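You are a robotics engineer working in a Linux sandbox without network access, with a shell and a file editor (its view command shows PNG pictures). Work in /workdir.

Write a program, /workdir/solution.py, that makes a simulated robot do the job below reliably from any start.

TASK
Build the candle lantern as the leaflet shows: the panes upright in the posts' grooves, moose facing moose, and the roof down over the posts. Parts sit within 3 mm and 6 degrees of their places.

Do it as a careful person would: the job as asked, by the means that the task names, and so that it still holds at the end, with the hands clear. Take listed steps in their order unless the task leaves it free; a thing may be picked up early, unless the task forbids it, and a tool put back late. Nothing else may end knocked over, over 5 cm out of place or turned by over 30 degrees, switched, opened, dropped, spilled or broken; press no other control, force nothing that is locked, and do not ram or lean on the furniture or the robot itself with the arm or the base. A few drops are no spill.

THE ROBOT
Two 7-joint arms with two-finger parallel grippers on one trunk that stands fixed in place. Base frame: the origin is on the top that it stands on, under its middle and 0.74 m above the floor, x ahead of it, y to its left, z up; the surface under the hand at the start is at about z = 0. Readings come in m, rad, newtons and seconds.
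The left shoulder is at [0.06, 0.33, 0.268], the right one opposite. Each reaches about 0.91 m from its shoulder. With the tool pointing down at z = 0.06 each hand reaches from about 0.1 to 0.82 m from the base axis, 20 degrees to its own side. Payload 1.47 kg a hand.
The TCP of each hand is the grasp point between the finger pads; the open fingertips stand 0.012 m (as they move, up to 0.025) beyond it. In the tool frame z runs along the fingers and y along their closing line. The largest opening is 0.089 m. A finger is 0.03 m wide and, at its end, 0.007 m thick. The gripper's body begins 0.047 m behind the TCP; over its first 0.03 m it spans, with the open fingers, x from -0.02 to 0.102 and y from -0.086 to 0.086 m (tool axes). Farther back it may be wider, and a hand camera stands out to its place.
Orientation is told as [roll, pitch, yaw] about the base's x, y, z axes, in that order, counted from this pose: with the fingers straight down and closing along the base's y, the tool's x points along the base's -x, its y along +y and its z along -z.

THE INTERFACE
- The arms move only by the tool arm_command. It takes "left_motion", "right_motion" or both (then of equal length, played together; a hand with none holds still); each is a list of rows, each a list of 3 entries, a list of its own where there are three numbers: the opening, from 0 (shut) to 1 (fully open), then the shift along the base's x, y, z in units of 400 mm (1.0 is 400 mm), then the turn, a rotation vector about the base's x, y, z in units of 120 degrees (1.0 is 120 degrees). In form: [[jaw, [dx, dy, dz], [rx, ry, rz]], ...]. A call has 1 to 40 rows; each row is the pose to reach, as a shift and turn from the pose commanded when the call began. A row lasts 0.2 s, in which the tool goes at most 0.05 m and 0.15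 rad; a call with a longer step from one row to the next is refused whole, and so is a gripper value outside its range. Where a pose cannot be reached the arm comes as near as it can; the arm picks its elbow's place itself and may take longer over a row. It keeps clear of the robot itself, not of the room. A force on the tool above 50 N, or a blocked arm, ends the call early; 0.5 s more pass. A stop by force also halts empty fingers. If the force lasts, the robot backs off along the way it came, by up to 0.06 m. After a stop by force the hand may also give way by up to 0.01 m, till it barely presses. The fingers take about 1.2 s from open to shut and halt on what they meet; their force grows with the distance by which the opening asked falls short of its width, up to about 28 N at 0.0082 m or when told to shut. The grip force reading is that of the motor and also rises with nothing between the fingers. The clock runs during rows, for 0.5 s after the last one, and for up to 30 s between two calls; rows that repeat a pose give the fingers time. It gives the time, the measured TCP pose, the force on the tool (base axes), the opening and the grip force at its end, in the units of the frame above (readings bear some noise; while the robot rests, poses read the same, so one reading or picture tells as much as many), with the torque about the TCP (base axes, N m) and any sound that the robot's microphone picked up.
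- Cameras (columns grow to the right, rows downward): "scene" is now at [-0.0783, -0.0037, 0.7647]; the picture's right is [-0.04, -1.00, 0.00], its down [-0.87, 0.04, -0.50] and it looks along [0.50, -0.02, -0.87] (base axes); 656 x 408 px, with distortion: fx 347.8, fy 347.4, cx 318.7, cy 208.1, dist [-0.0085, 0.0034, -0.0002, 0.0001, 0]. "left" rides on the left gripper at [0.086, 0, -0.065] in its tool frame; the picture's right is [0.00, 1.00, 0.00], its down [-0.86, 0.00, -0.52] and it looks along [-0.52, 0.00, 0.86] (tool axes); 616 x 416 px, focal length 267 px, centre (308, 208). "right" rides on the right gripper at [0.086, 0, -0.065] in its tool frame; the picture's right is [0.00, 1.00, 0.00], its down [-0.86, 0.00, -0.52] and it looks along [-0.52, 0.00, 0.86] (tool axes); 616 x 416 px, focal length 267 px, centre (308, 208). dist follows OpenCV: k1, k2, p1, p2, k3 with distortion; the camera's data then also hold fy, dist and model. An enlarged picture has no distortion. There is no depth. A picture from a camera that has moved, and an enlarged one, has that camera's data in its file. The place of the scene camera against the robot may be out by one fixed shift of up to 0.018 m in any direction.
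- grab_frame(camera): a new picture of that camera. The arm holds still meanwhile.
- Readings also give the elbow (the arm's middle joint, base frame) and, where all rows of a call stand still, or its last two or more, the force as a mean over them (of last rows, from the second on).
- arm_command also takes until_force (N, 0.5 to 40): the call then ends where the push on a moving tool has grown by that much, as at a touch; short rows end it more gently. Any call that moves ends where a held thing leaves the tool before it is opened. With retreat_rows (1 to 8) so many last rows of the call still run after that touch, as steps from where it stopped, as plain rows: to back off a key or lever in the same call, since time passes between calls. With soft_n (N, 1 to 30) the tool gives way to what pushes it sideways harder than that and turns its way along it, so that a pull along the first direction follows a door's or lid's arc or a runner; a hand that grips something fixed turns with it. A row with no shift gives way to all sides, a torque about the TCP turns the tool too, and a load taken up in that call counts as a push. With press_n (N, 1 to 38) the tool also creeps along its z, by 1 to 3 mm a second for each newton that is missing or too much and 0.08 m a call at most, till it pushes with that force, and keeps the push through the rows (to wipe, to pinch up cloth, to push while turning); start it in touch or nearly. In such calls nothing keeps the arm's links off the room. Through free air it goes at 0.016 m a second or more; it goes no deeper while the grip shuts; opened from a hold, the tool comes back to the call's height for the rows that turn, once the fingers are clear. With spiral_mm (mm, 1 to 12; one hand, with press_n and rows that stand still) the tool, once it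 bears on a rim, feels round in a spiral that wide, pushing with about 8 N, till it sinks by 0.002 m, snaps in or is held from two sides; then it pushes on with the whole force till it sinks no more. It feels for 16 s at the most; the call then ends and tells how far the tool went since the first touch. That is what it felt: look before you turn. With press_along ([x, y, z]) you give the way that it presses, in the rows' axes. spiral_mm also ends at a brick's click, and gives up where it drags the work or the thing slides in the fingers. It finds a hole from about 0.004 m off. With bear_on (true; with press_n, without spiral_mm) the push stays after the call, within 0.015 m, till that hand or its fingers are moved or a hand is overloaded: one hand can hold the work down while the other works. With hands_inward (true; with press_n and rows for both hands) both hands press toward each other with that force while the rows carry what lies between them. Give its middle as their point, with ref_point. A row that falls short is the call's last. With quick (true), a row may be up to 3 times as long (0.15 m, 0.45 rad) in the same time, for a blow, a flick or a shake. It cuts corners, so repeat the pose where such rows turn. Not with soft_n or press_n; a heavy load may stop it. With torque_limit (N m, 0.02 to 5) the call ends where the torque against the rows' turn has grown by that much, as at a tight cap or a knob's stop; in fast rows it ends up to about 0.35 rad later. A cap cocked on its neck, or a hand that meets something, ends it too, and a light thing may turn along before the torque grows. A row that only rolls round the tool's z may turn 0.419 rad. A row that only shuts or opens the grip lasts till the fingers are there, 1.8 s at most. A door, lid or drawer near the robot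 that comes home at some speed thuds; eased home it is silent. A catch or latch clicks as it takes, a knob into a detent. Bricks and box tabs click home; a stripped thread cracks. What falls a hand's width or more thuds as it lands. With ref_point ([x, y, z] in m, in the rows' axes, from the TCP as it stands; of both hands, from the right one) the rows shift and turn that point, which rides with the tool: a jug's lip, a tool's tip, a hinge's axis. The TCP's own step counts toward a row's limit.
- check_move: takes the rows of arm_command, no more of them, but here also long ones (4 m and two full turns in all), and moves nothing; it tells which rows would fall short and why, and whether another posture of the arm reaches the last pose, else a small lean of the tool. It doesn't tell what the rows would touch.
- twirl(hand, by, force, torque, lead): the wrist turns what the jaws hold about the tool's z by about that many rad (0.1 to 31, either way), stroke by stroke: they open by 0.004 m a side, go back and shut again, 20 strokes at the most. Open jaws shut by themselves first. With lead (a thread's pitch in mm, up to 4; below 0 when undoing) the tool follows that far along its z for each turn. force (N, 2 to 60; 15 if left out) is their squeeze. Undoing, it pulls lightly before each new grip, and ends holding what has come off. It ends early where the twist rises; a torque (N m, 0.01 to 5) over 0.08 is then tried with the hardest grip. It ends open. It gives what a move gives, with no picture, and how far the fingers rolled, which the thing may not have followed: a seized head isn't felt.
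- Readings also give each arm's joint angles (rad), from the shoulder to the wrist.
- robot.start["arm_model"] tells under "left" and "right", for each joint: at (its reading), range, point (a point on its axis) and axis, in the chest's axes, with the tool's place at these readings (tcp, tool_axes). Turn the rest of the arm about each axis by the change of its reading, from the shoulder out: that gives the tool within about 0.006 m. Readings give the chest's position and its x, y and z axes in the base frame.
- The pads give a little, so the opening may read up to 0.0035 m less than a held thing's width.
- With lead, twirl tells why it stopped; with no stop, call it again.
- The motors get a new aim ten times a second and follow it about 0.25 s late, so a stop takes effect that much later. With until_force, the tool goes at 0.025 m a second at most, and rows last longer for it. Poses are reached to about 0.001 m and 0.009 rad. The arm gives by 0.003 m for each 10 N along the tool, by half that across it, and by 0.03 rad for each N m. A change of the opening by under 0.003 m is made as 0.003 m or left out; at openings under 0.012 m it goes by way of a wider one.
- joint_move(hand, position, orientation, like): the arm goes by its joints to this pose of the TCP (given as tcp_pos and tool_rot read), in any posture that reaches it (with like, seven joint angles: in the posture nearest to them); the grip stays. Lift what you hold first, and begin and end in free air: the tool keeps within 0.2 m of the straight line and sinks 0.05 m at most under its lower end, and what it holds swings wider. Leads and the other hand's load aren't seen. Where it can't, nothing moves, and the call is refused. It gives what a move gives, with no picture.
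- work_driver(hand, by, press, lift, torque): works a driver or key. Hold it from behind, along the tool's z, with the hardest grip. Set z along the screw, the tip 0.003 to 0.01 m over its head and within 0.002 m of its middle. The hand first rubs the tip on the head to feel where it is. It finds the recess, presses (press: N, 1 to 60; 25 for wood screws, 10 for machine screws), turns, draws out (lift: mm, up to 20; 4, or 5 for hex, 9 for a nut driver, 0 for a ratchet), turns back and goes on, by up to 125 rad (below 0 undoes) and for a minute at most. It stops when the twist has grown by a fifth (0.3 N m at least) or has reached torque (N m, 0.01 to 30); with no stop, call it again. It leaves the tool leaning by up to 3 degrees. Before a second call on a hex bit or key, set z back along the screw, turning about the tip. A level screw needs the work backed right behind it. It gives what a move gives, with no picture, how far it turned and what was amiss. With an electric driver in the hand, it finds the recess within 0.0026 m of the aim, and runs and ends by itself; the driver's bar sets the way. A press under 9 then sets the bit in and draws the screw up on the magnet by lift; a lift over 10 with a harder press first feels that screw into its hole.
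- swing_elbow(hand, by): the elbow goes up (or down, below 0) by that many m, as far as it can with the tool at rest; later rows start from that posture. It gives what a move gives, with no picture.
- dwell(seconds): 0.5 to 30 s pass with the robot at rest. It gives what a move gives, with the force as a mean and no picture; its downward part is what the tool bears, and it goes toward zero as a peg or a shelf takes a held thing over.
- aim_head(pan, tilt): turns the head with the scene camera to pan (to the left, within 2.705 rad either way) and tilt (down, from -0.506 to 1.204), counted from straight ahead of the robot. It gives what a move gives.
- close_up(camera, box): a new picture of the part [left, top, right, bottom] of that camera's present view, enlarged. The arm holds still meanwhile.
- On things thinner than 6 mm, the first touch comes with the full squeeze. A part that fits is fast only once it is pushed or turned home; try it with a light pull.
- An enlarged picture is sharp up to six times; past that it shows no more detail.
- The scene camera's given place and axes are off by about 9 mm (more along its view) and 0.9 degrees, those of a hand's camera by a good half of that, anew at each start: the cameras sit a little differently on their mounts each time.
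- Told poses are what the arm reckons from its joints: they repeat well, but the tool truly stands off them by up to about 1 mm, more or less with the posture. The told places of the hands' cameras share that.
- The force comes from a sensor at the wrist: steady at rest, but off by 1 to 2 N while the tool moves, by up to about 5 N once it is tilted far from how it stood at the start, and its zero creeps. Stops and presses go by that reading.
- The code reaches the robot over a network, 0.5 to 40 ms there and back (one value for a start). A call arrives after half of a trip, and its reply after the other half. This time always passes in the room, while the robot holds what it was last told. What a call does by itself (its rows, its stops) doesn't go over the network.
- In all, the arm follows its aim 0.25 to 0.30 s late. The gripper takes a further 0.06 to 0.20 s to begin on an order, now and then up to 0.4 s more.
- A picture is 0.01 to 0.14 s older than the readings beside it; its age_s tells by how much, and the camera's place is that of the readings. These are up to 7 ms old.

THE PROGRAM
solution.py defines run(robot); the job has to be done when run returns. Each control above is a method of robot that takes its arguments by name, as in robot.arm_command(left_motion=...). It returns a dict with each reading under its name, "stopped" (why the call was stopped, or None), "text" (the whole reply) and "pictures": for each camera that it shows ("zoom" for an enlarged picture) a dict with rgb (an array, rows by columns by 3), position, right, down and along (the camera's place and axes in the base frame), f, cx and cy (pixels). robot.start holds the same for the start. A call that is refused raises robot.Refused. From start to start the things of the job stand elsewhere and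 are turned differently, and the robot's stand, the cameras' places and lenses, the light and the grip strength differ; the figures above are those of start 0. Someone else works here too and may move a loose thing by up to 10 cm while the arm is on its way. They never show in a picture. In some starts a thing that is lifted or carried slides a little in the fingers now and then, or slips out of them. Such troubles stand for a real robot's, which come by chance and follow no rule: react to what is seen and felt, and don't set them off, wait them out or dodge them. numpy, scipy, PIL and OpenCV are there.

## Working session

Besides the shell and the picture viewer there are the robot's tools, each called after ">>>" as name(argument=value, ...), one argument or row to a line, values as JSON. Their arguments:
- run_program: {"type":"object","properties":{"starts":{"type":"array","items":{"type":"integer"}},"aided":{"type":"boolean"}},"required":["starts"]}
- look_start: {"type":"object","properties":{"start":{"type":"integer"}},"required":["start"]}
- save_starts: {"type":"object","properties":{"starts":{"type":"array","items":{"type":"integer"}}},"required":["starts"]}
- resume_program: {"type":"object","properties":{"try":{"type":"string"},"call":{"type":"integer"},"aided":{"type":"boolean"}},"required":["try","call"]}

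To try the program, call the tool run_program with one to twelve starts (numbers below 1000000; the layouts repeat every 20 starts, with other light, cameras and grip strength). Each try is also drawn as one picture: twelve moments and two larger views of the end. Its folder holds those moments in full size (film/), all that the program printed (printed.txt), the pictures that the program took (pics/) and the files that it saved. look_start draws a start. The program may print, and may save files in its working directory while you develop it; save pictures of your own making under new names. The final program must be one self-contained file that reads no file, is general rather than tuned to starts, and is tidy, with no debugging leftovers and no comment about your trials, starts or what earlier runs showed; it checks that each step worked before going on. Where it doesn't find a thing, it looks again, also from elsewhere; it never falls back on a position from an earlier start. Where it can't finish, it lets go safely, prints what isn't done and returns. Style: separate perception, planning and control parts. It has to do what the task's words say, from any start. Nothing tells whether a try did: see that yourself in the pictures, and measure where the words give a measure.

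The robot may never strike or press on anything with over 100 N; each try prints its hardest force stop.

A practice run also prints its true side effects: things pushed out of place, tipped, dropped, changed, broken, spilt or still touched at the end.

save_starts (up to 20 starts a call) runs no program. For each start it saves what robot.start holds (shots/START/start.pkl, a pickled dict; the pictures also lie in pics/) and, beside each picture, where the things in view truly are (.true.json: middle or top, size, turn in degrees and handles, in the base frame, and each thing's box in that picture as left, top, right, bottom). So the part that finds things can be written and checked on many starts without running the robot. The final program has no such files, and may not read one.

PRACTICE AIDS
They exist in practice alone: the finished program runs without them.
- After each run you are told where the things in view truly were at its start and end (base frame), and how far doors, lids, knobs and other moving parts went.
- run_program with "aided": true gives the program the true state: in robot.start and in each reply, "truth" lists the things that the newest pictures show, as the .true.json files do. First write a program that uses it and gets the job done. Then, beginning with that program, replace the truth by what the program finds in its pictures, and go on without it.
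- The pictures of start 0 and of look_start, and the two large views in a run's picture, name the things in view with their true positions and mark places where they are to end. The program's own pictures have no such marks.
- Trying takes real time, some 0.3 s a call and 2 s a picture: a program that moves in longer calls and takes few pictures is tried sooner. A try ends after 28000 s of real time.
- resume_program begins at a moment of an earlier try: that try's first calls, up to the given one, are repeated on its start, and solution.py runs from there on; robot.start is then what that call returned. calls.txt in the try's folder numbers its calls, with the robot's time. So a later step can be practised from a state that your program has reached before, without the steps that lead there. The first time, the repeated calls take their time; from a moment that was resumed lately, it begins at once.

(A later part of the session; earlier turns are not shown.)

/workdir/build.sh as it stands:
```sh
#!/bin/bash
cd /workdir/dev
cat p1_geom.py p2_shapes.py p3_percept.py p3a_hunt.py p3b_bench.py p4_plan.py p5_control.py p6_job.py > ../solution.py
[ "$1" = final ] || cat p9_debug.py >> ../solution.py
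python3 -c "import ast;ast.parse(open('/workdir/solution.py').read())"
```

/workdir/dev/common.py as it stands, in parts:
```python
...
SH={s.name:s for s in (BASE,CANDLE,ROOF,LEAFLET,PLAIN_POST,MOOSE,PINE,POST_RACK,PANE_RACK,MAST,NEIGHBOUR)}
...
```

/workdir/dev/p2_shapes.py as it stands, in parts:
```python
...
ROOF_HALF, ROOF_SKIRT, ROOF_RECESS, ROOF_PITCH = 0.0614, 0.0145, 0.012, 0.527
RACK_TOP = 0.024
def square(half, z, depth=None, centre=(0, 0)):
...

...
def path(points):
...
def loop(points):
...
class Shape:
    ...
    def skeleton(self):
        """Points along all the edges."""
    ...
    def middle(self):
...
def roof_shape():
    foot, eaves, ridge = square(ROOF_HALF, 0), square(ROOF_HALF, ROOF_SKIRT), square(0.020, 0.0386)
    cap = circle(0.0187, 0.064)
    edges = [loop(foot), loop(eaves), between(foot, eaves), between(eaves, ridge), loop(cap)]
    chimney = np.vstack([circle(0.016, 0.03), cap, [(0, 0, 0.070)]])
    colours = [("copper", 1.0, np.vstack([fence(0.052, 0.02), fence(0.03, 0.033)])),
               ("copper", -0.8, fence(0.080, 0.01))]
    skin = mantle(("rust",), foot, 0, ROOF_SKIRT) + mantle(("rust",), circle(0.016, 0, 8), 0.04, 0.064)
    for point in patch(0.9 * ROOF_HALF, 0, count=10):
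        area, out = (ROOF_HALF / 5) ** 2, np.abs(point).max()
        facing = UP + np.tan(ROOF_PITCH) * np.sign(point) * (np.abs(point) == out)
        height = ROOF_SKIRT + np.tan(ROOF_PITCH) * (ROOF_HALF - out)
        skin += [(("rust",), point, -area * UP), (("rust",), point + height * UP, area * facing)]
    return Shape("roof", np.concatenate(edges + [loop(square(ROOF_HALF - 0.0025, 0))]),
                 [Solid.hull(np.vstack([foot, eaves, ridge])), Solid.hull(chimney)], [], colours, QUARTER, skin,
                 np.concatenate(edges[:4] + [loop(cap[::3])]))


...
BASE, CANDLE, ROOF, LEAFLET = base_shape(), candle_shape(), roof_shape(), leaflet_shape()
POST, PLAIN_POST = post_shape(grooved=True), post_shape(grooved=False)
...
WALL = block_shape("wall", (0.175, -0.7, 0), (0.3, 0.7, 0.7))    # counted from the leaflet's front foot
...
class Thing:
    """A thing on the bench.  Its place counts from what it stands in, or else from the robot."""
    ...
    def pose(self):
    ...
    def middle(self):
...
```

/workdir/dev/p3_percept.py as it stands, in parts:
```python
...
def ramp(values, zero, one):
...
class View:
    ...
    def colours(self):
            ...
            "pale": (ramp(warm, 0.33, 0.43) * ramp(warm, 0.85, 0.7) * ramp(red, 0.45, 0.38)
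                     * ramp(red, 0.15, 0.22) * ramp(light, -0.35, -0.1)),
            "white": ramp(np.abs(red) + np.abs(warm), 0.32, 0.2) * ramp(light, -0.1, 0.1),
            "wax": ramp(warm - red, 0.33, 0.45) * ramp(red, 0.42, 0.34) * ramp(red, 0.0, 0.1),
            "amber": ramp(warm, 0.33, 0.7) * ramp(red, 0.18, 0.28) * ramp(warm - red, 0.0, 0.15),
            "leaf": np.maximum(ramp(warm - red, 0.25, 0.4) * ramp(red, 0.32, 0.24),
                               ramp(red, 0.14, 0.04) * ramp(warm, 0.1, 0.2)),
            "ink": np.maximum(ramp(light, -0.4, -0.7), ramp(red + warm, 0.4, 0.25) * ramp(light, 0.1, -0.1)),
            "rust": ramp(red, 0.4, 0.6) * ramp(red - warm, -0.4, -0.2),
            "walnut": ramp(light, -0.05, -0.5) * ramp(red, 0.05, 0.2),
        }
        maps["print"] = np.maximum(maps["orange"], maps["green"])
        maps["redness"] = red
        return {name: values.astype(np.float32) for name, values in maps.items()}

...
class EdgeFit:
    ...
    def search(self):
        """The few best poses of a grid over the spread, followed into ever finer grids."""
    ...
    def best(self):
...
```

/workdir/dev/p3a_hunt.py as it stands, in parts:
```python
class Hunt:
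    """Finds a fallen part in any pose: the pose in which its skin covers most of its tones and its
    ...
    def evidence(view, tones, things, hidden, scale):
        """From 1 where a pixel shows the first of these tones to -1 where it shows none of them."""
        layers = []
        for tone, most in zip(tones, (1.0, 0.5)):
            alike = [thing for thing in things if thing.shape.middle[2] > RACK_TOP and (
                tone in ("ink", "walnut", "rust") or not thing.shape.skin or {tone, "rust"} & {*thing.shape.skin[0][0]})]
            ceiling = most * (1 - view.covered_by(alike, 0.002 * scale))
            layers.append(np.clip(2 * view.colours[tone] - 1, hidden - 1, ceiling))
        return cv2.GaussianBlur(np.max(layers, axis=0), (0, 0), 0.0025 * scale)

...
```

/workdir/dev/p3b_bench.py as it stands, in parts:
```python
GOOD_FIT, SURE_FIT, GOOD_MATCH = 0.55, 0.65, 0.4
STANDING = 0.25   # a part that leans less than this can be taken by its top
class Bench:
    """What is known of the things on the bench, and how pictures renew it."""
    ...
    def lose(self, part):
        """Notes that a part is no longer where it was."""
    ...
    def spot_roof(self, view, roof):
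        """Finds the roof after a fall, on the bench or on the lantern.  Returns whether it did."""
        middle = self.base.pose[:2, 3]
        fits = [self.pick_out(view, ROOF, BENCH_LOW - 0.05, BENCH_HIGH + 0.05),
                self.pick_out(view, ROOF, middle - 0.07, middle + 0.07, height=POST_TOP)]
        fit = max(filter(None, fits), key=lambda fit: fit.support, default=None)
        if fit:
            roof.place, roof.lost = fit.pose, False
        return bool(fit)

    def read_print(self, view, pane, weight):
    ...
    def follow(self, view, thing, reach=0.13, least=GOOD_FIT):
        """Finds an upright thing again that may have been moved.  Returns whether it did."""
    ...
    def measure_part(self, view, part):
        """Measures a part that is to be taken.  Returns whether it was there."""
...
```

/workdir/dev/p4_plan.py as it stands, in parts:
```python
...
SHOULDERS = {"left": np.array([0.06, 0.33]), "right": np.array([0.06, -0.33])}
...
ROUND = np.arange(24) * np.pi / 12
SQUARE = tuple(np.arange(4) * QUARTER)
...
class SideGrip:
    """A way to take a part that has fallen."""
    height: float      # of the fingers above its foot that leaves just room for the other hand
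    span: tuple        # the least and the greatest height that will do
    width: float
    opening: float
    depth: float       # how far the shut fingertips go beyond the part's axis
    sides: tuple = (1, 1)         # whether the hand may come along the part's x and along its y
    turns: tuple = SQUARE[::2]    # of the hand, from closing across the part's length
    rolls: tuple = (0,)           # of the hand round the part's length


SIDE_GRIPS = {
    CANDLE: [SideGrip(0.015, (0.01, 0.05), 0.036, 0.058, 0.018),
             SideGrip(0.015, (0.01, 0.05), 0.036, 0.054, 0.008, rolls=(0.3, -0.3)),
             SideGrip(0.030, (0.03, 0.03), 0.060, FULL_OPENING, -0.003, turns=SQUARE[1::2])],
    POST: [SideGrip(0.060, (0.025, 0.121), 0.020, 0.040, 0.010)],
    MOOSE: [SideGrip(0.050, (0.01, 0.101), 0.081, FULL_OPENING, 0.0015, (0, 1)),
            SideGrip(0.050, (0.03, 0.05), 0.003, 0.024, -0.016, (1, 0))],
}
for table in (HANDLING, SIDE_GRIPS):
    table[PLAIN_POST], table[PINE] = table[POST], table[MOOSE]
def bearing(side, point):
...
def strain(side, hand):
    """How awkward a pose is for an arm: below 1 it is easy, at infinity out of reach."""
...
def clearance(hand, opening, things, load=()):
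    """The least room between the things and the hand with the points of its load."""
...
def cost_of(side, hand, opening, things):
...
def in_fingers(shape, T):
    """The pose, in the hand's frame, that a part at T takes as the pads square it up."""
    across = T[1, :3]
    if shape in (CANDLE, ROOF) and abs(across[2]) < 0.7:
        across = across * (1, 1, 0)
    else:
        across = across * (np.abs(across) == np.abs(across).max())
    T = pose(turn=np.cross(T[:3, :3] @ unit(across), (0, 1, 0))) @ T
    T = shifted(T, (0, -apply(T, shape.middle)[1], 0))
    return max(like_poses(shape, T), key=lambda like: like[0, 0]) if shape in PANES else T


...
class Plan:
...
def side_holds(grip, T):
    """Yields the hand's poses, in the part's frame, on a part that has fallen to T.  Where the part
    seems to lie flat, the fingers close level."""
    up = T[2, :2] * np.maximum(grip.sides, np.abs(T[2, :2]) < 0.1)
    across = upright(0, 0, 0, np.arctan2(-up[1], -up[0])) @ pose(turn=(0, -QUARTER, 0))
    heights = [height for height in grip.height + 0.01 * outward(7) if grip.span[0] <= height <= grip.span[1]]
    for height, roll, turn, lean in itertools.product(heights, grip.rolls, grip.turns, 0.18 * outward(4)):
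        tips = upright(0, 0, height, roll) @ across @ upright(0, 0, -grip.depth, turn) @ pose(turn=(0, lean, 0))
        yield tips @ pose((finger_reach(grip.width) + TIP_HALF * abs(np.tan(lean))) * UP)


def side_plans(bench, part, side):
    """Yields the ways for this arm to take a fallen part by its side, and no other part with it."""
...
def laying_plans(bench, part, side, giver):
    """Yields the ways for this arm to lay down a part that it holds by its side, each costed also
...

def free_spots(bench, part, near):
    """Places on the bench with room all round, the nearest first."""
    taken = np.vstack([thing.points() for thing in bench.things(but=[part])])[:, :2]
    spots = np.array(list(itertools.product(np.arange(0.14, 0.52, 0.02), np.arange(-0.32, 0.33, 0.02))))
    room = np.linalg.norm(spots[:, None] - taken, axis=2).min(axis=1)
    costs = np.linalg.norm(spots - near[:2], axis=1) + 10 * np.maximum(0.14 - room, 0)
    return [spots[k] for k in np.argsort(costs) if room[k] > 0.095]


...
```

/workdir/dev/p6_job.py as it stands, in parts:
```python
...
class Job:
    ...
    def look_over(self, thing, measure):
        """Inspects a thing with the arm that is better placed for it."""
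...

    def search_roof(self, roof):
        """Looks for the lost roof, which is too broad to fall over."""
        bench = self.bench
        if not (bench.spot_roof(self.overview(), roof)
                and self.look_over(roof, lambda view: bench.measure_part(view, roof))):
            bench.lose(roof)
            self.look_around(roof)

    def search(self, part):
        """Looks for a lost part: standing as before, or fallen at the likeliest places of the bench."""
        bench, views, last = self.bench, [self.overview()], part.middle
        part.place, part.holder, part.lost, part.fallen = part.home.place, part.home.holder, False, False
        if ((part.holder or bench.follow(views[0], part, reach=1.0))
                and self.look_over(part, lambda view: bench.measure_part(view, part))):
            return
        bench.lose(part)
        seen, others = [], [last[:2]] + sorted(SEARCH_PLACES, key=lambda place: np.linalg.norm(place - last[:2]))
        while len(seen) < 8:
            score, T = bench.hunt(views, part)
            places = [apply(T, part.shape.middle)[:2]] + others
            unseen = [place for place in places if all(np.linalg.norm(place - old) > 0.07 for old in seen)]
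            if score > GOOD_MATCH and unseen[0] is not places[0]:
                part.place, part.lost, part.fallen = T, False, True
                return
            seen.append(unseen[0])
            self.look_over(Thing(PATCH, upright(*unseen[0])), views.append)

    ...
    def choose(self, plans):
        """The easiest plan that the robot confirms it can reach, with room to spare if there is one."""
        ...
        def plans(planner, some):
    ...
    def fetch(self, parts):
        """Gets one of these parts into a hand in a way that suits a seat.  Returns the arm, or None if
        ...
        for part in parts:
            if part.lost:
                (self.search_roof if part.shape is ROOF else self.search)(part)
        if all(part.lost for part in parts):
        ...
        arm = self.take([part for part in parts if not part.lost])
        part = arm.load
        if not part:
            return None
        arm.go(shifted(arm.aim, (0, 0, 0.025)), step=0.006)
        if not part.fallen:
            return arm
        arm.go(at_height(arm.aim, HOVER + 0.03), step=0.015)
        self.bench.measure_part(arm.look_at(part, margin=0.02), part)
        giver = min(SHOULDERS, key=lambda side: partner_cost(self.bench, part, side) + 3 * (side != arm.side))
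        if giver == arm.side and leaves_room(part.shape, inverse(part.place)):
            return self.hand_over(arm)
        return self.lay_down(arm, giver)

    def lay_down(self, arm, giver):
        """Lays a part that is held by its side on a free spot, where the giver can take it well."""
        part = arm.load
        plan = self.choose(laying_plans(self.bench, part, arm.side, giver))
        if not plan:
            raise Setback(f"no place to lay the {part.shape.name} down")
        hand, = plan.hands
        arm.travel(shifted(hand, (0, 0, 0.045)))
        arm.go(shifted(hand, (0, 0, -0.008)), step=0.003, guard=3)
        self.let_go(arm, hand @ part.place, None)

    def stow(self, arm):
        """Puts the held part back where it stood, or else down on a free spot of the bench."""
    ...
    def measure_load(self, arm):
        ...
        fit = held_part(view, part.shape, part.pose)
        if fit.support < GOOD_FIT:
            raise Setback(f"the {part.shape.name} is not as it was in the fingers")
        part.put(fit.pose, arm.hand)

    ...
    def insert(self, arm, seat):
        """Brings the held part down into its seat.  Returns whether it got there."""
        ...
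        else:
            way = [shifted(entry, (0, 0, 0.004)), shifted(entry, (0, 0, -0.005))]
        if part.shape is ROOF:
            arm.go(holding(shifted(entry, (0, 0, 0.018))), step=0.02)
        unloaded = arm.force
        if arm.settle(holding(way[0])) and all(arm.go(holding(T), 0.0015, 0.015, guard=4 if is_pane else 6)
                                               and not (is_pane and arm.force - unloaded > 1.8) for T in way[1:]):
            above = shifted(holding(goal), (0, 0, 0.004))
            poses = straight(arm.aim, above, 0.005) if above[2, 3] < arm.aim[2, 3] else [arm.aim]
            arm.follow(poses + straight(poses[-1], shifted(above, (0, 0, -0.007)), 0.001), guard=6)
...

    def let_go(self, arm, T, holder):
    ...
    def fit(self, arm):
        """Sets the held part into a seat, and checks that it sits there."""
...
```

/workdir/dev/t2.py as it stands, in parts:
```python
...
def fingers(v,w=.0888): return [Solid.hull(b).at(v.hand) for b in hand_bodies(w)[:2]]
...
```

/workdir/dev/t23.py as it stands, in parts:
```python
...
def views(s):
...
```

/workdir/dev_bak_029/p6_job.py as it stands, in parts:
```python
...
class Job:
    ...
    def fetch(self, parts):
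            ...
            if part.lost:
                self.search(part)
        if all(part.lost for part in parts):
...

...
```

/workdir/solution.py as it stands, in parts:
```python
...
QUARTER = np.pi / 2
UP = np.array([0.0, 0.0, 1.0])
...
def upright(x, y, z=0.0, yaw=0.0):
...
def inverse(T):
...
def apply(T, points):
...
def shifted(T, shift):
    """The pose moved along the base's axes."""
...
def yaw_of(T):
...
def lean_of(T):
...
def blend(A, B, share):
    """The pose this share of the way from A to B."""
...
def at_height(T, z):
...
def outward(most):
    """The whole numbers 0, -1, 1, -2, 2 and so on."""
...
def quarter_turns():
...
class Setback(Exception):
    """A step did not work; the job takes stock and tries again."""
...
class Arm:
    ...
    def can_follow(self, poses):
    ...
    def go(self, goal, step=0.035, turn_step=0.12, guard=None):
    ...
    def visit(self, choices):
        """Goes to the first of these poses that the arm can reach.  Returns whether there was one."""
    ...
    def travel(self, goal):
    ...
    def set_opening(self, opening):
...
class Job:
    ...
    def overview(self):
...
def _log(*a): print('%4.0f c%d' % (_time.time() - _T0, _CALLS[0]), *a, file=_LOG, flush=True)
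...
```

View /workdir/m1.png

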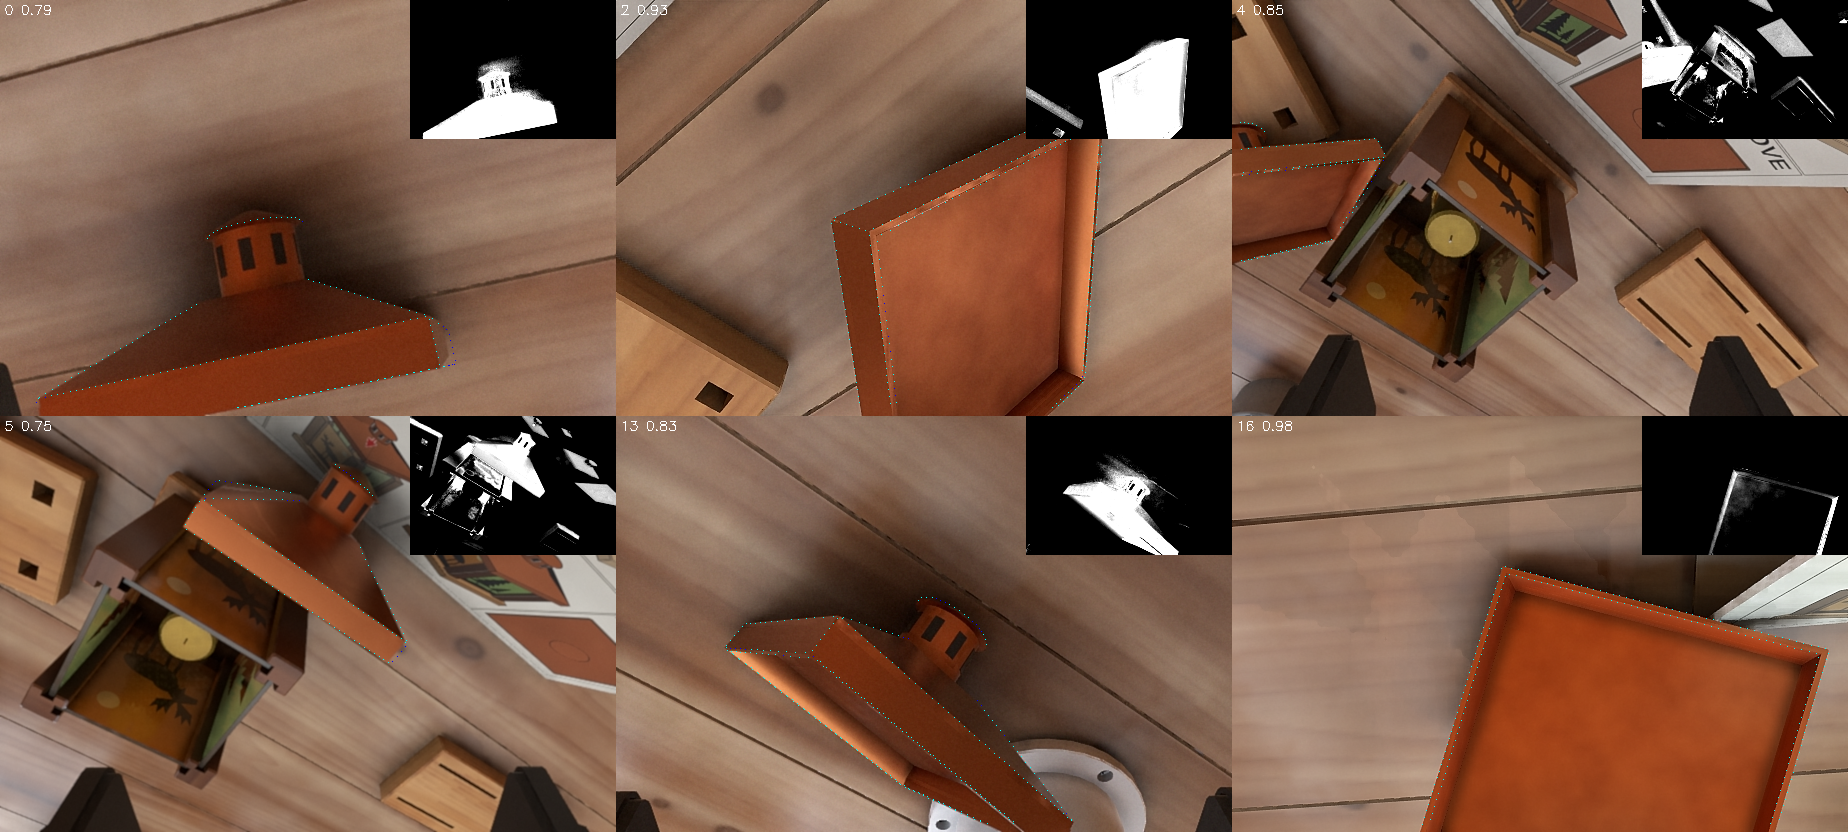

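```bash
cd /workdir; cat > /tmp/e4.py <<'E'
import sys; sys.path.insert(0,'/workdir'); from ed import *
sub('p3_percept.py','"rust": ramp(red, 0.4, 0.6) * ramp(red - warm, -0.4, -0.2),','"rust": ramp(red, 0.42, 0.62),')
sub('p2_shapes.py','loop(square(ROOF_HALF - 0.0025, 0))','loop(square(ROOF_HALF - 0.004, 0))')
sub('p3a_hunt.py','''            alike = [thing for thing in things if thing.shape.middle[2] > RACK_TOP and (
                tone in ("ink", "walnut", "rust") or not thing.shape.skin or {tone, "rust"} & {*thing.shape.skin[0][0]})]
''','''            alike = [thing for thing in things if thing.shape.middle[2] > RACK_TOP and (
                tone in ("ink", "walnut", "rust") or not thing.shape.skin or thing.shape.skin[0][0][0] in (tone, "rust"))]
''')
sub('p4_plan.py','''    rolls: tuple = (0,)           # of the hand round the part's length
''','''    rolls: tuple = (0,)           # of the hand round the part's length
    pitch: float = 0.0            # of the fingers toward the part's top
''',
'''            SideGrip(0.050, (0.03, 0.05), 0.003, 0.024, -0.016, (1, 0))],
''','''            SideGrip(0.050, (0.03, 0.05), 0.003, 0.024, -0.016, (1, 0))],
    ROOF: [SideGrip(0.018, (0.018, 0.018), 0.016, 0.060, -0.041, (1, 0), SQUARE[1::2], pitch=ROOF_PITCH)],
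''',
'''    across = T[1, :3]
    if shape in (CANDLE, ROOF) and abs(across[2]) < 0.7:
        across = across * (1, 1, 0)
    else:
''','''    across = T[1, :3]
    if shape in (CANDLE, ROOF) and abs(across[2]) < 0.7:
        across = across * (1, 1, 0)
    elif shape is ROOF:
        return T
    else:
''',
'''        tips = upright(0, 0, height, roll) @ across @ upright(0, 0, -grip.depth, turn) @ pose(turn=(0, lean, 0))
''','''        tips = upright(0, 0, height, roll) @ across @ pose((0, 0, -grip.depth), (0, -grip.pitch, 0))
        tips = tips @ upright(0, 0, 0, turn) @ pose(turn=(0, lean, 0))
''',
'''def free_spots(bench, part, near):''','''def righting_plans(bench, roof, side):
    """Yields the ways for this arm to stand the roof, held by an eave, on the opposite edge, and then
    to let it down between its open fingers."""
    things, hold = bench.things(but=[roof]), inverse(roof.place)
    load = [apply(roof.place, ROOF.skeleton[::3])]
    for spot, yaw in itertools.product(free_spots(bench, roof, np.array([0.33, 0]))[:90:3], ROUND[::2]):
        steep, low = (upright(*spot, 0, yaw) @ pose((-ROOF_HALF, 0, 0), (0, -tilt, 0)) @ pose((ROOF_HALF, 0, 0))
                      for tilt in (1.3, 0.55))
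        hands = [steep @ hold, shifted(steep @ hold, apply(low, hold[:3, 3]) - apply(steep, hold[:3, 3]))]
        cost = sum(cost_of(side, hand, SIDE_GRIPS[ROOF][0].opening, things) for hand in hands)
        if np.isfinite(cost) and clearance(hands[0], 0, things, load) > 0.01:
            yield Plan(cost, side, roof, hands)


def free_spots(bench, part, near):''')
sub('p3b_bench.py','''        if fit.support < GOOD_FIT:
            return False
        if shape is PLAIN_POST''','''        if fit.support < (SURE_FIT if shape is ROOF else GOOD_FIT):
            return False
        if shape is ROOF and lean_of(fit.pose) > STANDING:
            fit.pose = max((fit.pose @ turn for turn in quarter_turns()), key=lambda T: T[2, 0])
        if shape is PLAIN_POST''')
cut('p6_job.py','    def search_roof(self, roof):','    def search(self, part):','')
sub('p6_job.py','(self.search_roof if part.shape is ROOF else self.search)(part)','self.search(part)',
'''        if ((part.holder or bench.follow(views[0], part, reach=1.0))
                and self.look_over(part, lambda view: bench.measure_part(view, part))):
            return
''','''        if part.shape is ROOF:
            sighted = bench.spot_roof(views[0], part)
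        else:
            sighted = part.holder or bench.follow(views[0], part, reach=1.0)
        if sighted and self.look_over(part, lambda view: bench.measure_part(view, part)):
            return
''',
'''        """Looks for a lost part: standing as before, or fallen at the likeliest places of the bench."""''',
'''        """Looks for a lost part: still standing, or else fallen at the likeliest places of the bench."""''',
'''        part = arm.load
        plan = self.choose(laying_plans(self.bench, part, arm.side, giver))
        if not plan:
            raise Setback(f"no place to lay the {part.shape.name} down")
        hand, = plan.hands
        arm.travel(shifted(hand, (0, 0, 0.045)))
        arm.go(shifted(hand, (0, 0, -0.008)), step=0.003, guard=3)
        self.let_go(arm, hand @ part.place, None)
''','''        part = arm.load
        if part.shape is ROOF:
            return self.set_right(arm)
        hand, = self.touch_down(arm, laying_plans(self.bench, part, arm.side, giver))
        self.let_go(arm, hand @ part.place, None)

    def set_right(self, arm):
        """Brings an overturned roof back onto its foot."""
        roof = arm.load
        steep, low = self.touch_down(arm, righting_plans(self.bench, roof, arm.side))
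        arm.load = None
        self.bench.lose(roof)
        arm.set_opening(arm.grip.opening)
        arm.go(low, step=0.006, guard=8)
        arm.go(arm.aim @ pose(0.045 * UP), step=0.006)

    def touch_down(self, arm, plans):
        """Lowers the held part onto the bench by the best of these plans.  Returns its hand poses."""
        plan = self.choose(plans)
        if not plan:
            raise Setback(f"no place to lay the {arm.load.shape.name} down")
        arm.travel(shifted(plan.hands[0], (0, 0, 0.045)))
        arm.go(shifted(plan.hands[0], (0, 0, -0.008)), step=0.003, guard=3)
        return plan.hands
''')
sub('p3b_bench.py','''        if fit:
            roof.place, roof.lost = fit.pose, False
        return bool(fit)''','''        if fit:
            roof.place = fit.pose
        return bool(fit)''')
E
python3 /tmp/e4.py; ./build.sh final; awk 'length>120' solution.py; cat > dev/t28.py <<'E'
exec(open('dev/common.py').read())
SH.update({'wall':WALL}); SH['post']=POST
g=SIDE_GRIPS[ROOF][0]
T=upright(.3,0,0,1.)@pose((-ROOF_HALF,0,0),(0,-np.radians(132),0))@pose((ROOF_HALF,0,-ROOF_SKIRT))
h=next(side_holds(g,T)); print(h, np.degrees(lean_of(T@h)), apply(h,[(0,0,-0.025)]), apply(T,ROOF.skeleton)[:,2].min())
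for s in (0,2,4,5,13,16):
    E=pickle.load(open(f'runs/033_start{s}/end.pkl','rb')); things=[Thing(SH[n],T) for n,T in E['things'] if n not in('roof',)]
    VS={0:(136,137),2:(103,104),4:(96,97),5:(97,98),13:(117,118),16:(126,127)}
    vs=[load(f'runs/033_start{s}/v{n:03d}_1.pkl')[1] for n in VS[s]]
    sc,T=Hunt(vs,ROOF,things[1:]).best()
    b=Bench(); b.fixtures=[t for t in things if t.shape is not BASE]; b.base=[t for t in things if t.shape is BASE][0]
    roof=Thing(ROOF,T); roof.fallen=True; b.parts=[roof]
    print(s,'score %.2f'%sc,b.measure_part(vs[1],roof),(roof.middle*1e3).round())
    for side in SHOULDERS:
        t=time.time(); P=sorted([p for p in side_plans(b,roof,side) if np.isfinite(p.cost)],key=lambda p:p.cost)
        print('  ',side,len(P),*['%.1f lean %.0f'%(p.cost,np.degrees(lean_of(p.hands[0]))) for p in P[:2]],'%.0fs'%(time.time()-t),end=' | ')
        if P:
            r2=Thing(ROOF,inverse(P[0].hands[0])@roof.pose); b.parts=[r2]; t=time.time()
            Q=sorted(righting_plans(b,r2,side),key=lambda p:p.cost); b.parts=[roof]
            print(len(Q),*['%.1f %s lean %.0f'%(p.cost,np.array([h[:3,3] for h in p.hands]).round(3).tolist(),np.degrees(lean_of(p.hands[0]))) for p in Q[:1]],'%.0fs'%(time.time()-t),end='')
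        print()
E
python3 dev/t28.py
```

```text
                tone in ("ink", "walnut", "rust") or not thing.shape.skin or thing.shape.skin[0][0][0] in (tone, "rust"))]
[[ 0.    -0.503  0.864  0.063]
 [-1.    -0.     0.     0.   ]
 [ 0.    -0.864 -0.503  0.005]
 [ 0.     0.     0.     1.   ]] 11.805124196605588 [[0.041 0.    0.018]] -0.001389680966878741
0 score 0.48 True [ 240. -356.   39.]
   left 7 12.4 lean 13 12.6 lean 17 0s | 99 6.4 [[0.198, 0.108, 0.121], [0.161, 0.043, 0.069]] lean 46 1s
   right 18 9.7 lean 13 9.7 lean 13 0s | 121 6.4 [[0.172, -0.142, 0.121], [0.237, -0.179, 0.069]] lean 46 1s
2 score 0.92 True [371.  95.  37.]
   left 9 10.9 lean 11 11.2 lean 15 0s | 130 6.4 [[0.309, 0.037, 0.121], [0.244, -0.001, 0.069]] lean 46 1s
   right 16 11.6 lean 11 11.6 lean 11 0s | 193 6.4 [[0.231, 0.037, 0.121], [0.296, -0.001, 0.069]] lean 46 2s
4 score 0.75 True [287. 138.  58.]
   left 14 9.3 lean 8 9.7 lean 12 0s | 0 0s
   right 14 9.8 lean 8 10.2 lean 12 0s | 0 0s
5 score 0.23 True [502.  21.  66.]
   left 0 0s | 
   right 0 0s | 
13 score 0.95 True [ 118. -200.   36.]
   left 3 13.5 lean 15 14.9 lean 11 0s | 48 8.7 [[0.168, 0.169, 0.122], [0.206, 0.235, 0.069]] lean 47 1s
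   right 12 10.8 lean 23 10.9 lean 15 0s | 0 0s
16 score 0.26 True [514. 252.  32.]
   left 11 10.7 lean 28 10.7 lean 28 0s | 0 0s
   right 10 11.8 lean 29 11.9 lean 33 0s | 0 0s
```

```bash
cd /workdir; cat > /tmp/e5.py <<'E'
import sys; sys.path.insert(0,'/workdir'); from ed import *
sub('p3a_hunt.py','''            alike = [thing for thing in things if thing.shape.middle[2] > RACK_TOP and (
                tone in ("ink", "walnut", "rust") or not thing.shape.skin or thing.shape.skin[0][0][0] in (tone, "rust"))]
''','''            alike = [thing for thing in things if thing.shape.middle[2] > RACK_TOP and (
                tone in ("ink", "walnut", "rust") or thing.shape is ROOF or not thing.shape.skin
                or tone in thing.shape.skin[0][0])]
''')
sub('p4_plan.py','for tilt in (1.3, 0.55))','for tilt in (1.4, 0.55))','np.array([0.33, 0]))[:90:3], ROUND[::2]','np.array([0.33, 0]))[::3], ROUND[::2]')
sub('p6_job.py','if score > GOOD_MATCH and unseen[0]','if score > GOOD_MATCH / (1 + (part.shape is ROOF)) and unseen[0]')
E
python3 /tmp/e5.py; python3 dev/t28.py
```

```text
[[ 0.    -0.503  0.864  0.063]
 [-1.    -0.     0.     0.   ]
 [ 0.    -0.864 -0.503  0.005]
 [ 0.     0.     0.     1.   ]] 11.805124196605588 [[0.041 0.    0.018]] -0.001389680966878741
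0 score 0.48 True [ 240. -356.   39.]
   left 7 12.4 lean 13 12.6 lean 17 0s | 154 5.7 [[0.142, 0.166, 0.123], [0.142, 0.079, 0.069]] lean 40 2s
   right 18 9.7 lean 13 9.7 lean 13 0s | 182 5.6 [[0.218, -0.14, 0.123], [0.262, -0.215, 0.069]] lean 40 2s
2 score 0.92 True [371.  95.  37.]
   left 9 10.9 lean 11 11.2 lean 15 0s | 162 5.6 [[0.32, 0.043, 0.123], [0.244, -0.001, 0.069]] lean 40 2s
   right 16 11.6 lean 11 11.6 lean 11 0s | 245 5.6 [[0.28, 0.063, 0.123], [0.356, 0.019, 0.069]] lean 40 2s
4 score 0.75 True [287. 138.  58.]
   left 14 9.3 lean 8 9.7 lean 12 0s | 165 6.4 [[0.171, 0.133, 0.125], [0.127, 0.057, 0.069]] lean 44 2s
   right 14 9.8 lean 8 10.2 lean 12 0s | 208 6.2 [[0.167, -0.117, 0.125], [0.211, -0.193, 0.069]] lean 44 2s
5 score 0.23 True [502.  21.  66.]
   left 0 0s | 
   right 0 0s | 
13 score 0.95 True [ 118. -200.   36.]
   left 3 13.5 lean 15 14.9 lean 11 0s | 51 7.1 [[0.162, 0.159, 0.124], [0.206, 0.235, 0.069]] lean 41 1s
   right 12 10.8 lean 23 10.9 lean 15 0s | 68 6.4 [[0.513, -0.289, 0.125], [0.437, -0.333, 0.069]] lean 44 1s
16 score 0.26 True [514. 252.  32.]
   left 11 10.7 lean 28 10.7 lean 28 0s | 287 6.2 [[0.407, 0.197, 0.125], [0.451, 0.273, 0.069]] lean 44 3s
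   right 10 11.8 lean 29 11.9 lean 33 0s | 0 0s
```

```bash
cd /workdir; cat > /tmp/e6.py <<'E'
import sys; sys.path.insert(0,'/workdir'); from ed import *
sub('p4_plan.py','''    pitch: float = 0.0            # of the fingers toward the part's top
''','''    pitch: float = 0.0            # of the fingers toward the part's top
    leans: int = 4                # how many steps the hand may lean either way about its closing line
''','pitch=ROOF_PITCH)]','pitch=ROOF_PITCH, leans=1)]',
'in itertools.product(heights, grip.rolls, grip.turns, 0.18 * outward(4)):','in itertools.product(heights, grip.rolls, grip.turns, 0.18 * outward(grip.leans)):')
E
python3 /tmp/e6.py
cat > dev/x_roof.py <<'E'

# ---- injected roof drops (dev only)
_fetch = Job.fetch; _TODO = []
def _tr(job):
    ts = [t for t in job.robot.r.grab_frame(camera='scene').get('truth', []) if 'roof' in t['name']]
    return [(np.round(np.array(t['centre']) * 1e3).tolist(), t['tilt']) for t in ts]
def _fetch2(job, parts):
    if not _TODO:
        st = job.robot.start
        rng = np.random.default_rng(int(abs(st['pictures']['scene']['position'][0]) * 1e7) + int(st['pictures']['scene']['rgb'].sum()) % 9999 + _SEED)
        _TODO.extend([rng] + _MODES[::-1])
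    arm = _fetch(job, parts); rng = _TODO[0]
    if arm and arm.load.shape is ROOF and len(_TODO) > 1:
        mode = _TODO.pop(); part = arm.load; b = job.bench
        for _ in range(40):
            a = rng.uniform(0, 7); d = np.array([np.cos(a), np.sin(a)])
            if mode == 'flip':
                spots = free_spots(b, part, np.array([.35, 0])); xy = spots[rng.integers(len(spots))]
                goal = upright(*xy, .27, bearing(arm.side, xy) + np.pi + rng.uniform(-.7, .7))
                level = goal @ pose(turn=(0, 1.55, 0)); low = at_height(level, .115)
                if not (.33 < np.linalg.norm(xy - SHOULDERS[arm.side]) < .6) or min(clearance(T, .06, b.things(but=[part]), [apply(part.place, ROOF.skeleton)]) for T in (low, low @ pose(.07 * UP), low @ pose(.16 * UP))) < .02: continue
                if not arm.visit([goal]): continue
                if not arm.can_follow([blend(goal, level, .5), level, low, low @ pose(.06 * UP)]): continue
                arm.go(level); arm.go(low, step=.02)
                arm.load = None; b.lose(part); arm.set_opening(0.06)
                arm.go(low @ pose(.06 * UP), step=.02); arm.go(at_height(arm.aim, .27)); arm.go(goal)
                raise Setback('INJECTED flip')
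            if mode == 'lantern': xy = b.base.pose[:2, 3] + rng.uniform(.03, .06) * d; yaw = yaw_of(b.base.pose) + rng.uniform(-.4, .4) + QUARTER * rng.integers(4)
            else: xy = b.racks[rng.integers(2)].pose[:2, 3] + rng.uniform(.04, .11) * d; yaw = rng.uniform(0, 7)
            if mode == 'rack' and (np.linalg.norm(xy - b.base.pose[:2, 3]) < .16 or xy[0] > b.wall.pose[0, 3] - .1 or abs(xy[1]) > .38): continue
            goal = upright(*xy, .244, yaw)
            if strain(arm.side, goal) < 2 and arm.visit([goal]): break
        else: return arm
        arm.load = None; b.lose(part); arm.set_opening(0.06)
        raise Setback('INJECTED drop on ' + mode)
    return arm
Job.fetch = _fetch2
_search = Job.search
def _search2(job, part):
    _search(job, part)
    if part.shape is ROOF:
        job.overview(); print('  search:', 'lost' if part.lost else 'fallen' if part.fallen else 'found', (part.middle * 1e3).round(), 'lean %.0f' % np.degrees(lean_of(part.pose)), 'TRUE', *_tr(job))
Job.search = _search2
_hunt = Bench.hunt
def _hunt2(b, views, part):
    s, T = _hunt(b, views, part); _log('hunt', len(views), 's%.2f' % s, apply(T, part.shape.middle) * 1e3, 'lean %.0f' % np.degrees(lean_of(T))); return s, T
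Bench.hunt = _hunt2
E
./build.sh final; awk 'length>120' solution.py; ./build.sh; echo "_SEED = 2; _MODES=['flip','flip','rack','lantern']" >> solution.py; cat dev/x_roof.py >> solution.py; python3 -c "import solution" ; rm -f log.txt
```

```text
(no output)
```

>>> run_program(
  starts=[1,4,6,7,13],
  aided=true,
)

```text
start 1: the program ran to its end; ended at 697 s after 524 calls; force stops 0; side effects: none; picture: runs/034_start1/film.png
truly, at the start (base frame, m): lantern base middle [0.36, 0.036, 0.017], turned 91.0 degrees; pillar candle middle [0.486, 0.109, 0.03], turned 21.0 degrees; grooved post middle [0.401, 0.284, 0.075], turned -103.0 degrees; grooved post middle [0.459, 0.271, 0.075], turned -13.0 degrees; grooved post middle [0.387, 0.226, 0.075], turned -13.0 degrees; grooved post middle [0.446, 0.212, 0.075], turned 167.0 degrees; moose pane middle [0.401, -0.244, 0.062], turned -63.0 degrees; pine pane middle [0.445, -0.333, 0.062], turned -63.0 degrees; moose pane middle [0.495, -0.308, 0.062], turned -63.0 degrees; pine pane middle [0.451, -0.219, 0.062], turned -63.0 degrees; copper roof middle [0.128, -0.127, 0.035], turned 9.0 degrees; pane block middle [0.448, -0.276, 0.012], turned -63.0 degrees; post block middle [0.423, 0.248, 0.012], turned -103.0 degrees; lantern leaflet middle [0.641, 0.07, 0.133], turned -95.0 degrees; end plate middle [0.451, 0.502, 0.071], turned -90.0 degrees
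truly, at the end (base frame, m): lantern base middle [0.361, 0.035, 0.017], turned 91.0 degrees; pillar candle middle [0.36, 0.035, 0.052], turned 53.0 degrees; grooved post middle [0.315, -0.011, 0.073], turned -179.0 degrees; grooved post middle [0.406, 0.082, 0.073], turned 1.0 degrees; grooved post middle [0.407, -0.01, 0.073], turned -89.0 degrees; grooved post middle [0.314, 0.081, 0.073], turned 91.0 degrees; moose pane middle [0.406, 0.037, 0.078], turned -89.0 degrees; pine pane middle [0.362, -0.01, 0.078], turned 1.0 degrees; moose pane middle [0.315, 0.035, 0.078], turned 91.0 degrees; pine pane middle [0.361, 0.081, 0.078], turned 1.0 degrees; copper roof middle [0.36, 0.035, 0.16], turned -179.0 degrees; pressure gauge middle [0.276, 0.64, 0.021], turned -90.0 degrees; filter pad middle [0.451, 0.537, 0.071], turned -90.0 degrees; hollow frame middle [0.451, 0.572, 0.071], turned -90.0 degrees; end plate middle [0.451, 0.502, 0.071], turned -90.0 degrees; filter pad middle [0.451, 0.607, 0.071], turned -90.0 degrees
Setback: INJECTED flip
  search: found [143. 204.  32.] lean 0 TRUE ([143.0, 204.0, 35.0], 0)
Setback: INJECTED flip
  search: found [ 212. -257.   32.] lean 0 TRUE ([212.0, -257.0, 35.0], 0)
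Setback: INJECTED drop on rack
  search: found [ 460. -163.   48.] lean 11 TRUE ([458.0, -163.0, 50.0], 11)
Setback: INJECTED drop on lantern
  search: fallen [114. 108.  35.] lean 131 TRUE ([113.0, 105.0, 33.0], 132)
  search: found [234. 224.  32.] lean 0 TRUE ([234.0, 224.0, 35.0], 0)
The lantern is built.
real 1002s, 519 calls

start 4: the program ran to its end; ended at 464 s after 351 calls; force stops 0; side effects: none; picture: runs/034_start4/film.png
truly, at the start (base frame, m): lantern base middle [0.358, 0.018, 0.017], turned 1.0 degrees; pillar candle middle [0.202, 0.049, 0.03], turned 129.0 degrees; grooved post middle [0.301, 0.231, 0.075], turned -120.0 degrees; grooved post middle [0.353, 0.2, 0.075], turned -30.0 degrees; grooved post middle [0.271, 0.179, 0.075], turned -30.0 degrees; grooved post middle [0.323, 0.149, 0.075], turned 150.0 degrees; moose pane middle [0.394, -0.197, 0.062], turned -93.0 degrees; pine pane middle [0.389, -0.296, 0.062], turned -93.0 degrees; moose pane middle [0.444, -0.299, 0.062], turned -93.0 degrees; pine pane middle [0.45, -0.2, 0.062], turned -93.0 degrees; copper roof middle [0.128, -0.174, 0.035], turned -35.0 degrees; lantern leaflet middle [0.561, 0.122, 0.133], turned -91.0 degrees; pane block middle [0.419, -0.248, 0.012], turned -93.0 degrees; post block middle [0.312, 0.19, 0.012], turned -120.0 degrees
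truly, at the end (base frame, m): lantern base middle [0.358, 0.018, 0.017], turned 1.0 degrees; pillar candle middle [0.358, 0.019, 0.052], turned 144.0 degrees; grooved post middle [0.313, -0.028, 0.073], turned -178.0 degrees; grooved post middle [0.404, 0.065, 0.073], turned 1.0 degrees; grooved post middle [0.405, -0.027, 0.073], turned -89.0 degrees; grooved post middle [0.312, 0.064, 0.073], turned 91.0 degrees; moose pane middle [0.404, 0.02, 0.078], turned -89.0 degrees; pine pane middle [0.36, -0.027, 0.078], turned 0.0 degrees; moose pane middle [0.312, 0.019, 0.078], turned -89.0 degrees; pine pane middle [0.359, 0.065, 0.078], turned 1.0 degrees; copper roof middle [0.087, 0.128, 0.035], turned 38.0 degrees; post block middle [0.312, 0.19, 0.012], turned -120.0 degrees; filter pad middle [0.401, 0.537, 0.071], turned -90.0 degrees; hollow frame middle [0.401, 0.572, 0.071], turned -90.0 degrees; end plate middle [0.401, 0.502, 0.071], turned -90.0 degrees; filter pad middle [0.401, 0.607, 0.071], turned -90.0 degrees
Setback: the right arm falls short
Setback: the right arm falls short
Setback: the right arm falls short
Setback: the right arm falls short
Setback: the right arm falls short
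Setback: the right arm falls short
Setback: the right arm falls short
Setback: the right arm falls short
Setback: the right arm falls short
Not done: roof
real 696s, 351 calls

start 6: the program ran to its end; ended at 643 s after 537 calls; force stops 0; side effects: none; picture: runs/034_start6/film.png
truly, at the start (base frame, m): lantern base middle [0.382, 0.052, 0.017], turned 65.0 degrees; pillar candle middle [0.235, 0.155, 0.03], turned -72.0 degrees; grooved post middle [0.346, 0.315, 0.075], turned -71.0 degrees; grooved post middle [0.403, 0.334, 0.075], turned 19.0 degrees; grooved post middle [0.365, 0.258, 0.075], turned 19.0 degrees; grooved post middle [0.422, 0.277, 0.075], turned -161.0 degrees; moose pane middle [0.379, -0.184, 0.062], turned -109.0 degrees; pine pane middle [0.346, -0.279, 0.062], turned -109.0 degrees; moose pane middle [0.399, -0.297, 0.062], turned -109.0 degrees; pine pane middle [0.432, -0.202, 0.062], turned -109.0 degrees; copper roof middle [0.115, -0.183, 0.035], turned -71.0 degrees; lantern leaflet middle [0.591, 0.082, 0.133], turned -92.0 degrees; pane block middle [0.389, -0.241, 0.012], turned -109.0 degrees; post block middle [0.384, 0.296, 0.012], turned -71.0 degrees
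truly, at the end (base frame, m): lantern base middle [0.382, 0.052, 0.017], turned 65.0 degrees; grooved post middle [0.321, 0.03, 0.073], turned 158.0 degrees; grooved post middle [0.36, 0.113, 0.073], turned 65.0 degrees; grooved post middle [0.443, 0.074, 0.073], turned -27.0 degrees; grooved post middle [0.405, -0.01, 0.073], turned -114.0 degrees; moose pane middle [0.424, 0.032, 0.078], turned -115.0 degrees; pine pane middle [0.364, 0.01, 0.078], turned 155.0 degrees; moose pane middle [0.341, 0.072, 0.078], turned -114.0 degrees; pine pane middle [0.402, 0.094, 0.078], turned 155.0 degrees; copper roof middle [0.382, 0.051, 0.16], turned 155.0 degrees; end plate middle [0.401, 0.552, 0.071], turned -90.0 degrees; filter pad middle [0.401, 0.587, 0.071], turned -90.0 degrees; hollow frame middle [0.401, 0.622, 0.071], turned -90.0 degrees; filter pad middle [0.401, 0.657, 0.071], turned -90.0 degrees; pressure gauge middle [0.226, 0.69, 0.021], turned -90.0 degrees; waffle plate middle [0.401, 0.692, 0.071], turned 90.0 degrees
Setback: the candle is not between the fingers
Setback: INJECTED flip
  search: found [140. 221.  32.] lean 0 TRUE ([140.0, 221.0, 35.0], 0)
Setback: INJECTED flip
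  search: found [ 130. -136.   32.] lean 0 TRUE ([130.0, -136.0, 35.0], 0)
Setback: INJECTED drop on rack
  search: found [ 318. -307.   49.] lean 11 TRUE ([318.0, -308.0, 52.0], 12)
Setback: INJECTED drop on lantern
  search: found [365.  21. 160.] lean 8 TRUE ([365.0, 21.0, 163.0], 7)
The lantern is built.
real 928s, 533 calls

start 7: the program ran to its end; ended at 669 s after 483 calls; force stops 0; side effects: none; picture: runs/034_start7/film.png
truly, at the start (base frame, m): lantern base middle [0.179, 0.084, 0.017], turned -49.0 degrees; pillar candle middle [0.375, -0.077, 0.03], turned 78.0 degrees; grooved post middle [0.288, 0.336, 0.075], turned -118.0 degrees; grooved post middle [0.341, 0.308, 0.075], turned -28.0 degrees; grooved post middle [0.26, 0.283, 0.075], turned -28.0 degrees; grooved post middle [0.313, 0.255, 0.075], turned 152.0 degrees; moose pane middle [0.27, -0.185, 0.062], turned -82.0 degrees; pine pane middle [0.283, -0.284, 0.062], turned -82.0 degrees; moose pane middle [0.338, -0.276, 0.062], turned -82.0 degrees; pine pane middle [0.325, -0.177, 0.062], turned -82.0 degrees; copper roof middle [0.055, -0.145, 0.035], turned -116.0 degrees; lantern leaflet middle [0.549, 0.052, 0.133], turned -88.0 degrees; post block middle [0.301, 0.296, 0.012], turned -118.0 degrees; pane block middle [0.304, -0.23, 0.012], turned -82.0 degrees; end plate middle [0.351, 0.552, 0.071], turned -90.0 degrees; filter pad middle [0.351, 0.587, 0.071], turned -90.0 degrees
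truly, at the end (base frame, m): lantern base middle [0.18, 0.083, 0.017], turned -50.0 degrees; pillar candle middle [0.18, 0.083, 0.052], turned -32.0 degrees; grooved post middle [0.174, 0.018, 0.073], turned -140.0 degrees; grooved post middle [0.245, 0.077, 0.073], turned -49.0 degrees; grooved post middle [0.185, 0.147, 0.073], turned 40.0 degrees; grooved post middle [0.115, 0.088, 0.073], turned 130.0 degrees; moose pane middle [0.15, 0.117, 0.078], turned 40.0 degrees; pine pane middle [0.145, 0.052, 0.078], turned -50.0 degrees; moose pane middle [0.21, 0.048, 0.078], turned 41.0 degrees; pine pane middle [0.215, 0.112, 0.078], turned -51.0 degrees; copper roof middle [0.12, 0.223, 0.033], turned 106.0 degrees; end plate middle [0.351, 0.552, 0.071], turned -90.0 degrees; filter pad middle [0.351, 0.587, 0.071], turned -90.0 degrees; hollow frame middle [0.351, 0.622, 0.071], turned -90.0 degrees; filter pad middle [0.351, 0.657, 0.071], turned -90.0 degrees; waffle plate middle [0.351, 0.692, 0.071], turned 90.0 degrees
Setback: the roof slipped out of the fingers
  search: found [  53. -141.   32.] lean 0 TRUE ([53.0, -141.0, 35.0], 0)
Setback: the roof slipped out of the fingers
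  search: found [  53. -138.   32.] lean 0 TRUE ([53.0, -138.0, 35.0], 0)
Setback: the roof is not between the fingers
  search: found [ 143. -153.   32.] lean 0 TRUE ([143.0, -153.0, 35.0], 0)
Setback: the roof slipped out of the fingers
  search: found [ 143. -152.   32.] lean 0 TRUE ([143.0, -152.0, 35.0], 0)
Setback: INJECTED drop on rack
  search: found [ 369. -131.   45.] lean 12 TRUE ([369.0, -131.0, 47.0], 12)
Setback: INJECTED drop on lantern
  search: fallen [132. 185.  68.] lean 49 TRUE ([120.0, 223.0, 33.0], 132)
Setback: no way to reach the roof
  search: fallen [131. 186.  68.] lean 48 TRUE ([120.0, 223.0, 33.0], 132)
Setback: no way to reach the roof
Not done: roof
real 967s, 476 calls

start 13: the program ran to its end; ended at 1606 s after 1055 calls; force stops 0; side effects: none; picture: runs/034_start13/film.png
truly, at the start (base frame, m): lantern base middle [0.289, 0.033, 0.017], turned -99.0 degrees; pillar candle middle [0.255, 0.171, 0.03], turned 113.0 degrees; grooved post middle [0.275, 0.337, 0.075], turned -75.0 degrees; grooved post middle [0.332, 0.353, 0.075], turned 15.0 degrees; grooved post middle [0.291, 0.279, 0.075], turned 15.0 degrees; grooved post middle [0.348, 0.295, 0.075], turned -165.0 degrees; moose pane middle [0.332, -0.161, 0.062], turned -101.0 degrees; pine pane middle [0.312, -0.259, 0.062], turned -101.0 degrees; moose pane middle [0.367, -0.27, 0.062], turned -101.0 degrees; pine pane middle [0.387, -0.172, 0.062], turned -101.0 degrees; copper roof middle [0.114, -0.134, 0.035], turned -67.0 degrees; lantern leaflet middle [0.561, 0.025, 0.133], turned -81.0 degrees; pane block middle [0.35, -0.215, 0.012], turned -101.0 degrees; post block middle [0.311, 0.316, 0.012], turned -75.0 degrees; end plate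 middle [0.401, 0.552, 0.071], turned -90.0 degrees
truly, at the end (base frame, m): lantern base middle [0.289, 0.033, 0.017], turned -99.0 degrees; pillar candle middle [0.289, 0.033, 0.052], turned 134.0 degrees; grooved post middle [0.236, -0.005, 0.073], turned 171.0 degrees; grooved post middle [0.327, -0.019, 0.073], turned -100.0 degrees; grooved post middle [0.251, 0.086, 0.073], turned 81.0 degrees; grooved post middle [0.342, 0.072, 0.073], turned -10.0 degrees; moose pane middle [0.335, 0.026, 0.078], turned 81.0 degrees; pine pane middle [0.282, -0.012, 0.078], turned 171.0 degrees; moose pane middle [0.244, 0.041, 0.078], turned -99.0 degrees; pine pane middle [0.297, 0.08, 0.078], turned 171.0 degrees; copper roof middle [0.574, -0.301, 0.035], turned -88.0 degrees; end plate middle [0.401, 0.552, 0.071], turned -90.0 degrees; filter pad middle [0.401, 0.587, 0.071], turned -90.0 degrees; hollow frame middle [0.401, 0.622, 0.071], turned -90.0 degrees; filter pad middle [0.401, 0.657, 0.071], turned -90.0 degrees; pressure gauge middle [0.226, 0.69, 0.021], turned -90.0 degrees
Setback: the post slipped out of the fingers
Setback: the post is not where it was seen
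Setback: the post slipped out of the fingers
Setback: the post slipped out of the fingers
Setback: INJECTED flip
  search: fallen [ 565. -297.   40.] lean 4 TRUE ([574.0, -301.0, 35.0], 0)
Setback: no way to reach the roof
  search: fallen [ 573. -298.   34.] lean 2 TRUE ([574.0, -301.0, 35.0], 0)
Setback: no way to reach the roof
  search: fallen [ 564. -296.   41.] lean 4 TRUE ([574.0, -301.0, 35.0], 0)
Setback: no way to reach the roof
  search: fallen [ 562. -295.   44.] lean 4 TRUE ([574.0, -301.0, 35.0], 0)
Setback: no way to reach the roof
  search: fallen [ 566. -297.   39.] lean 5 TRUE ([574.0, -301.0, 35.0], 0)
Setback: no way to reach the roof
  search: fallen [ 567. -296.   39.] lean 5 TRUE ([574.0, -301.0, 35.0], 0)
Setback: no way to reach the roof
  search: fallen [ 567. -297.   38.] lean 5 TRUE ([574.0, -301.0, 35.0], 0)
Setback: no way to reach the roof
Not done: roof
real 2134s, 1048 calls
```

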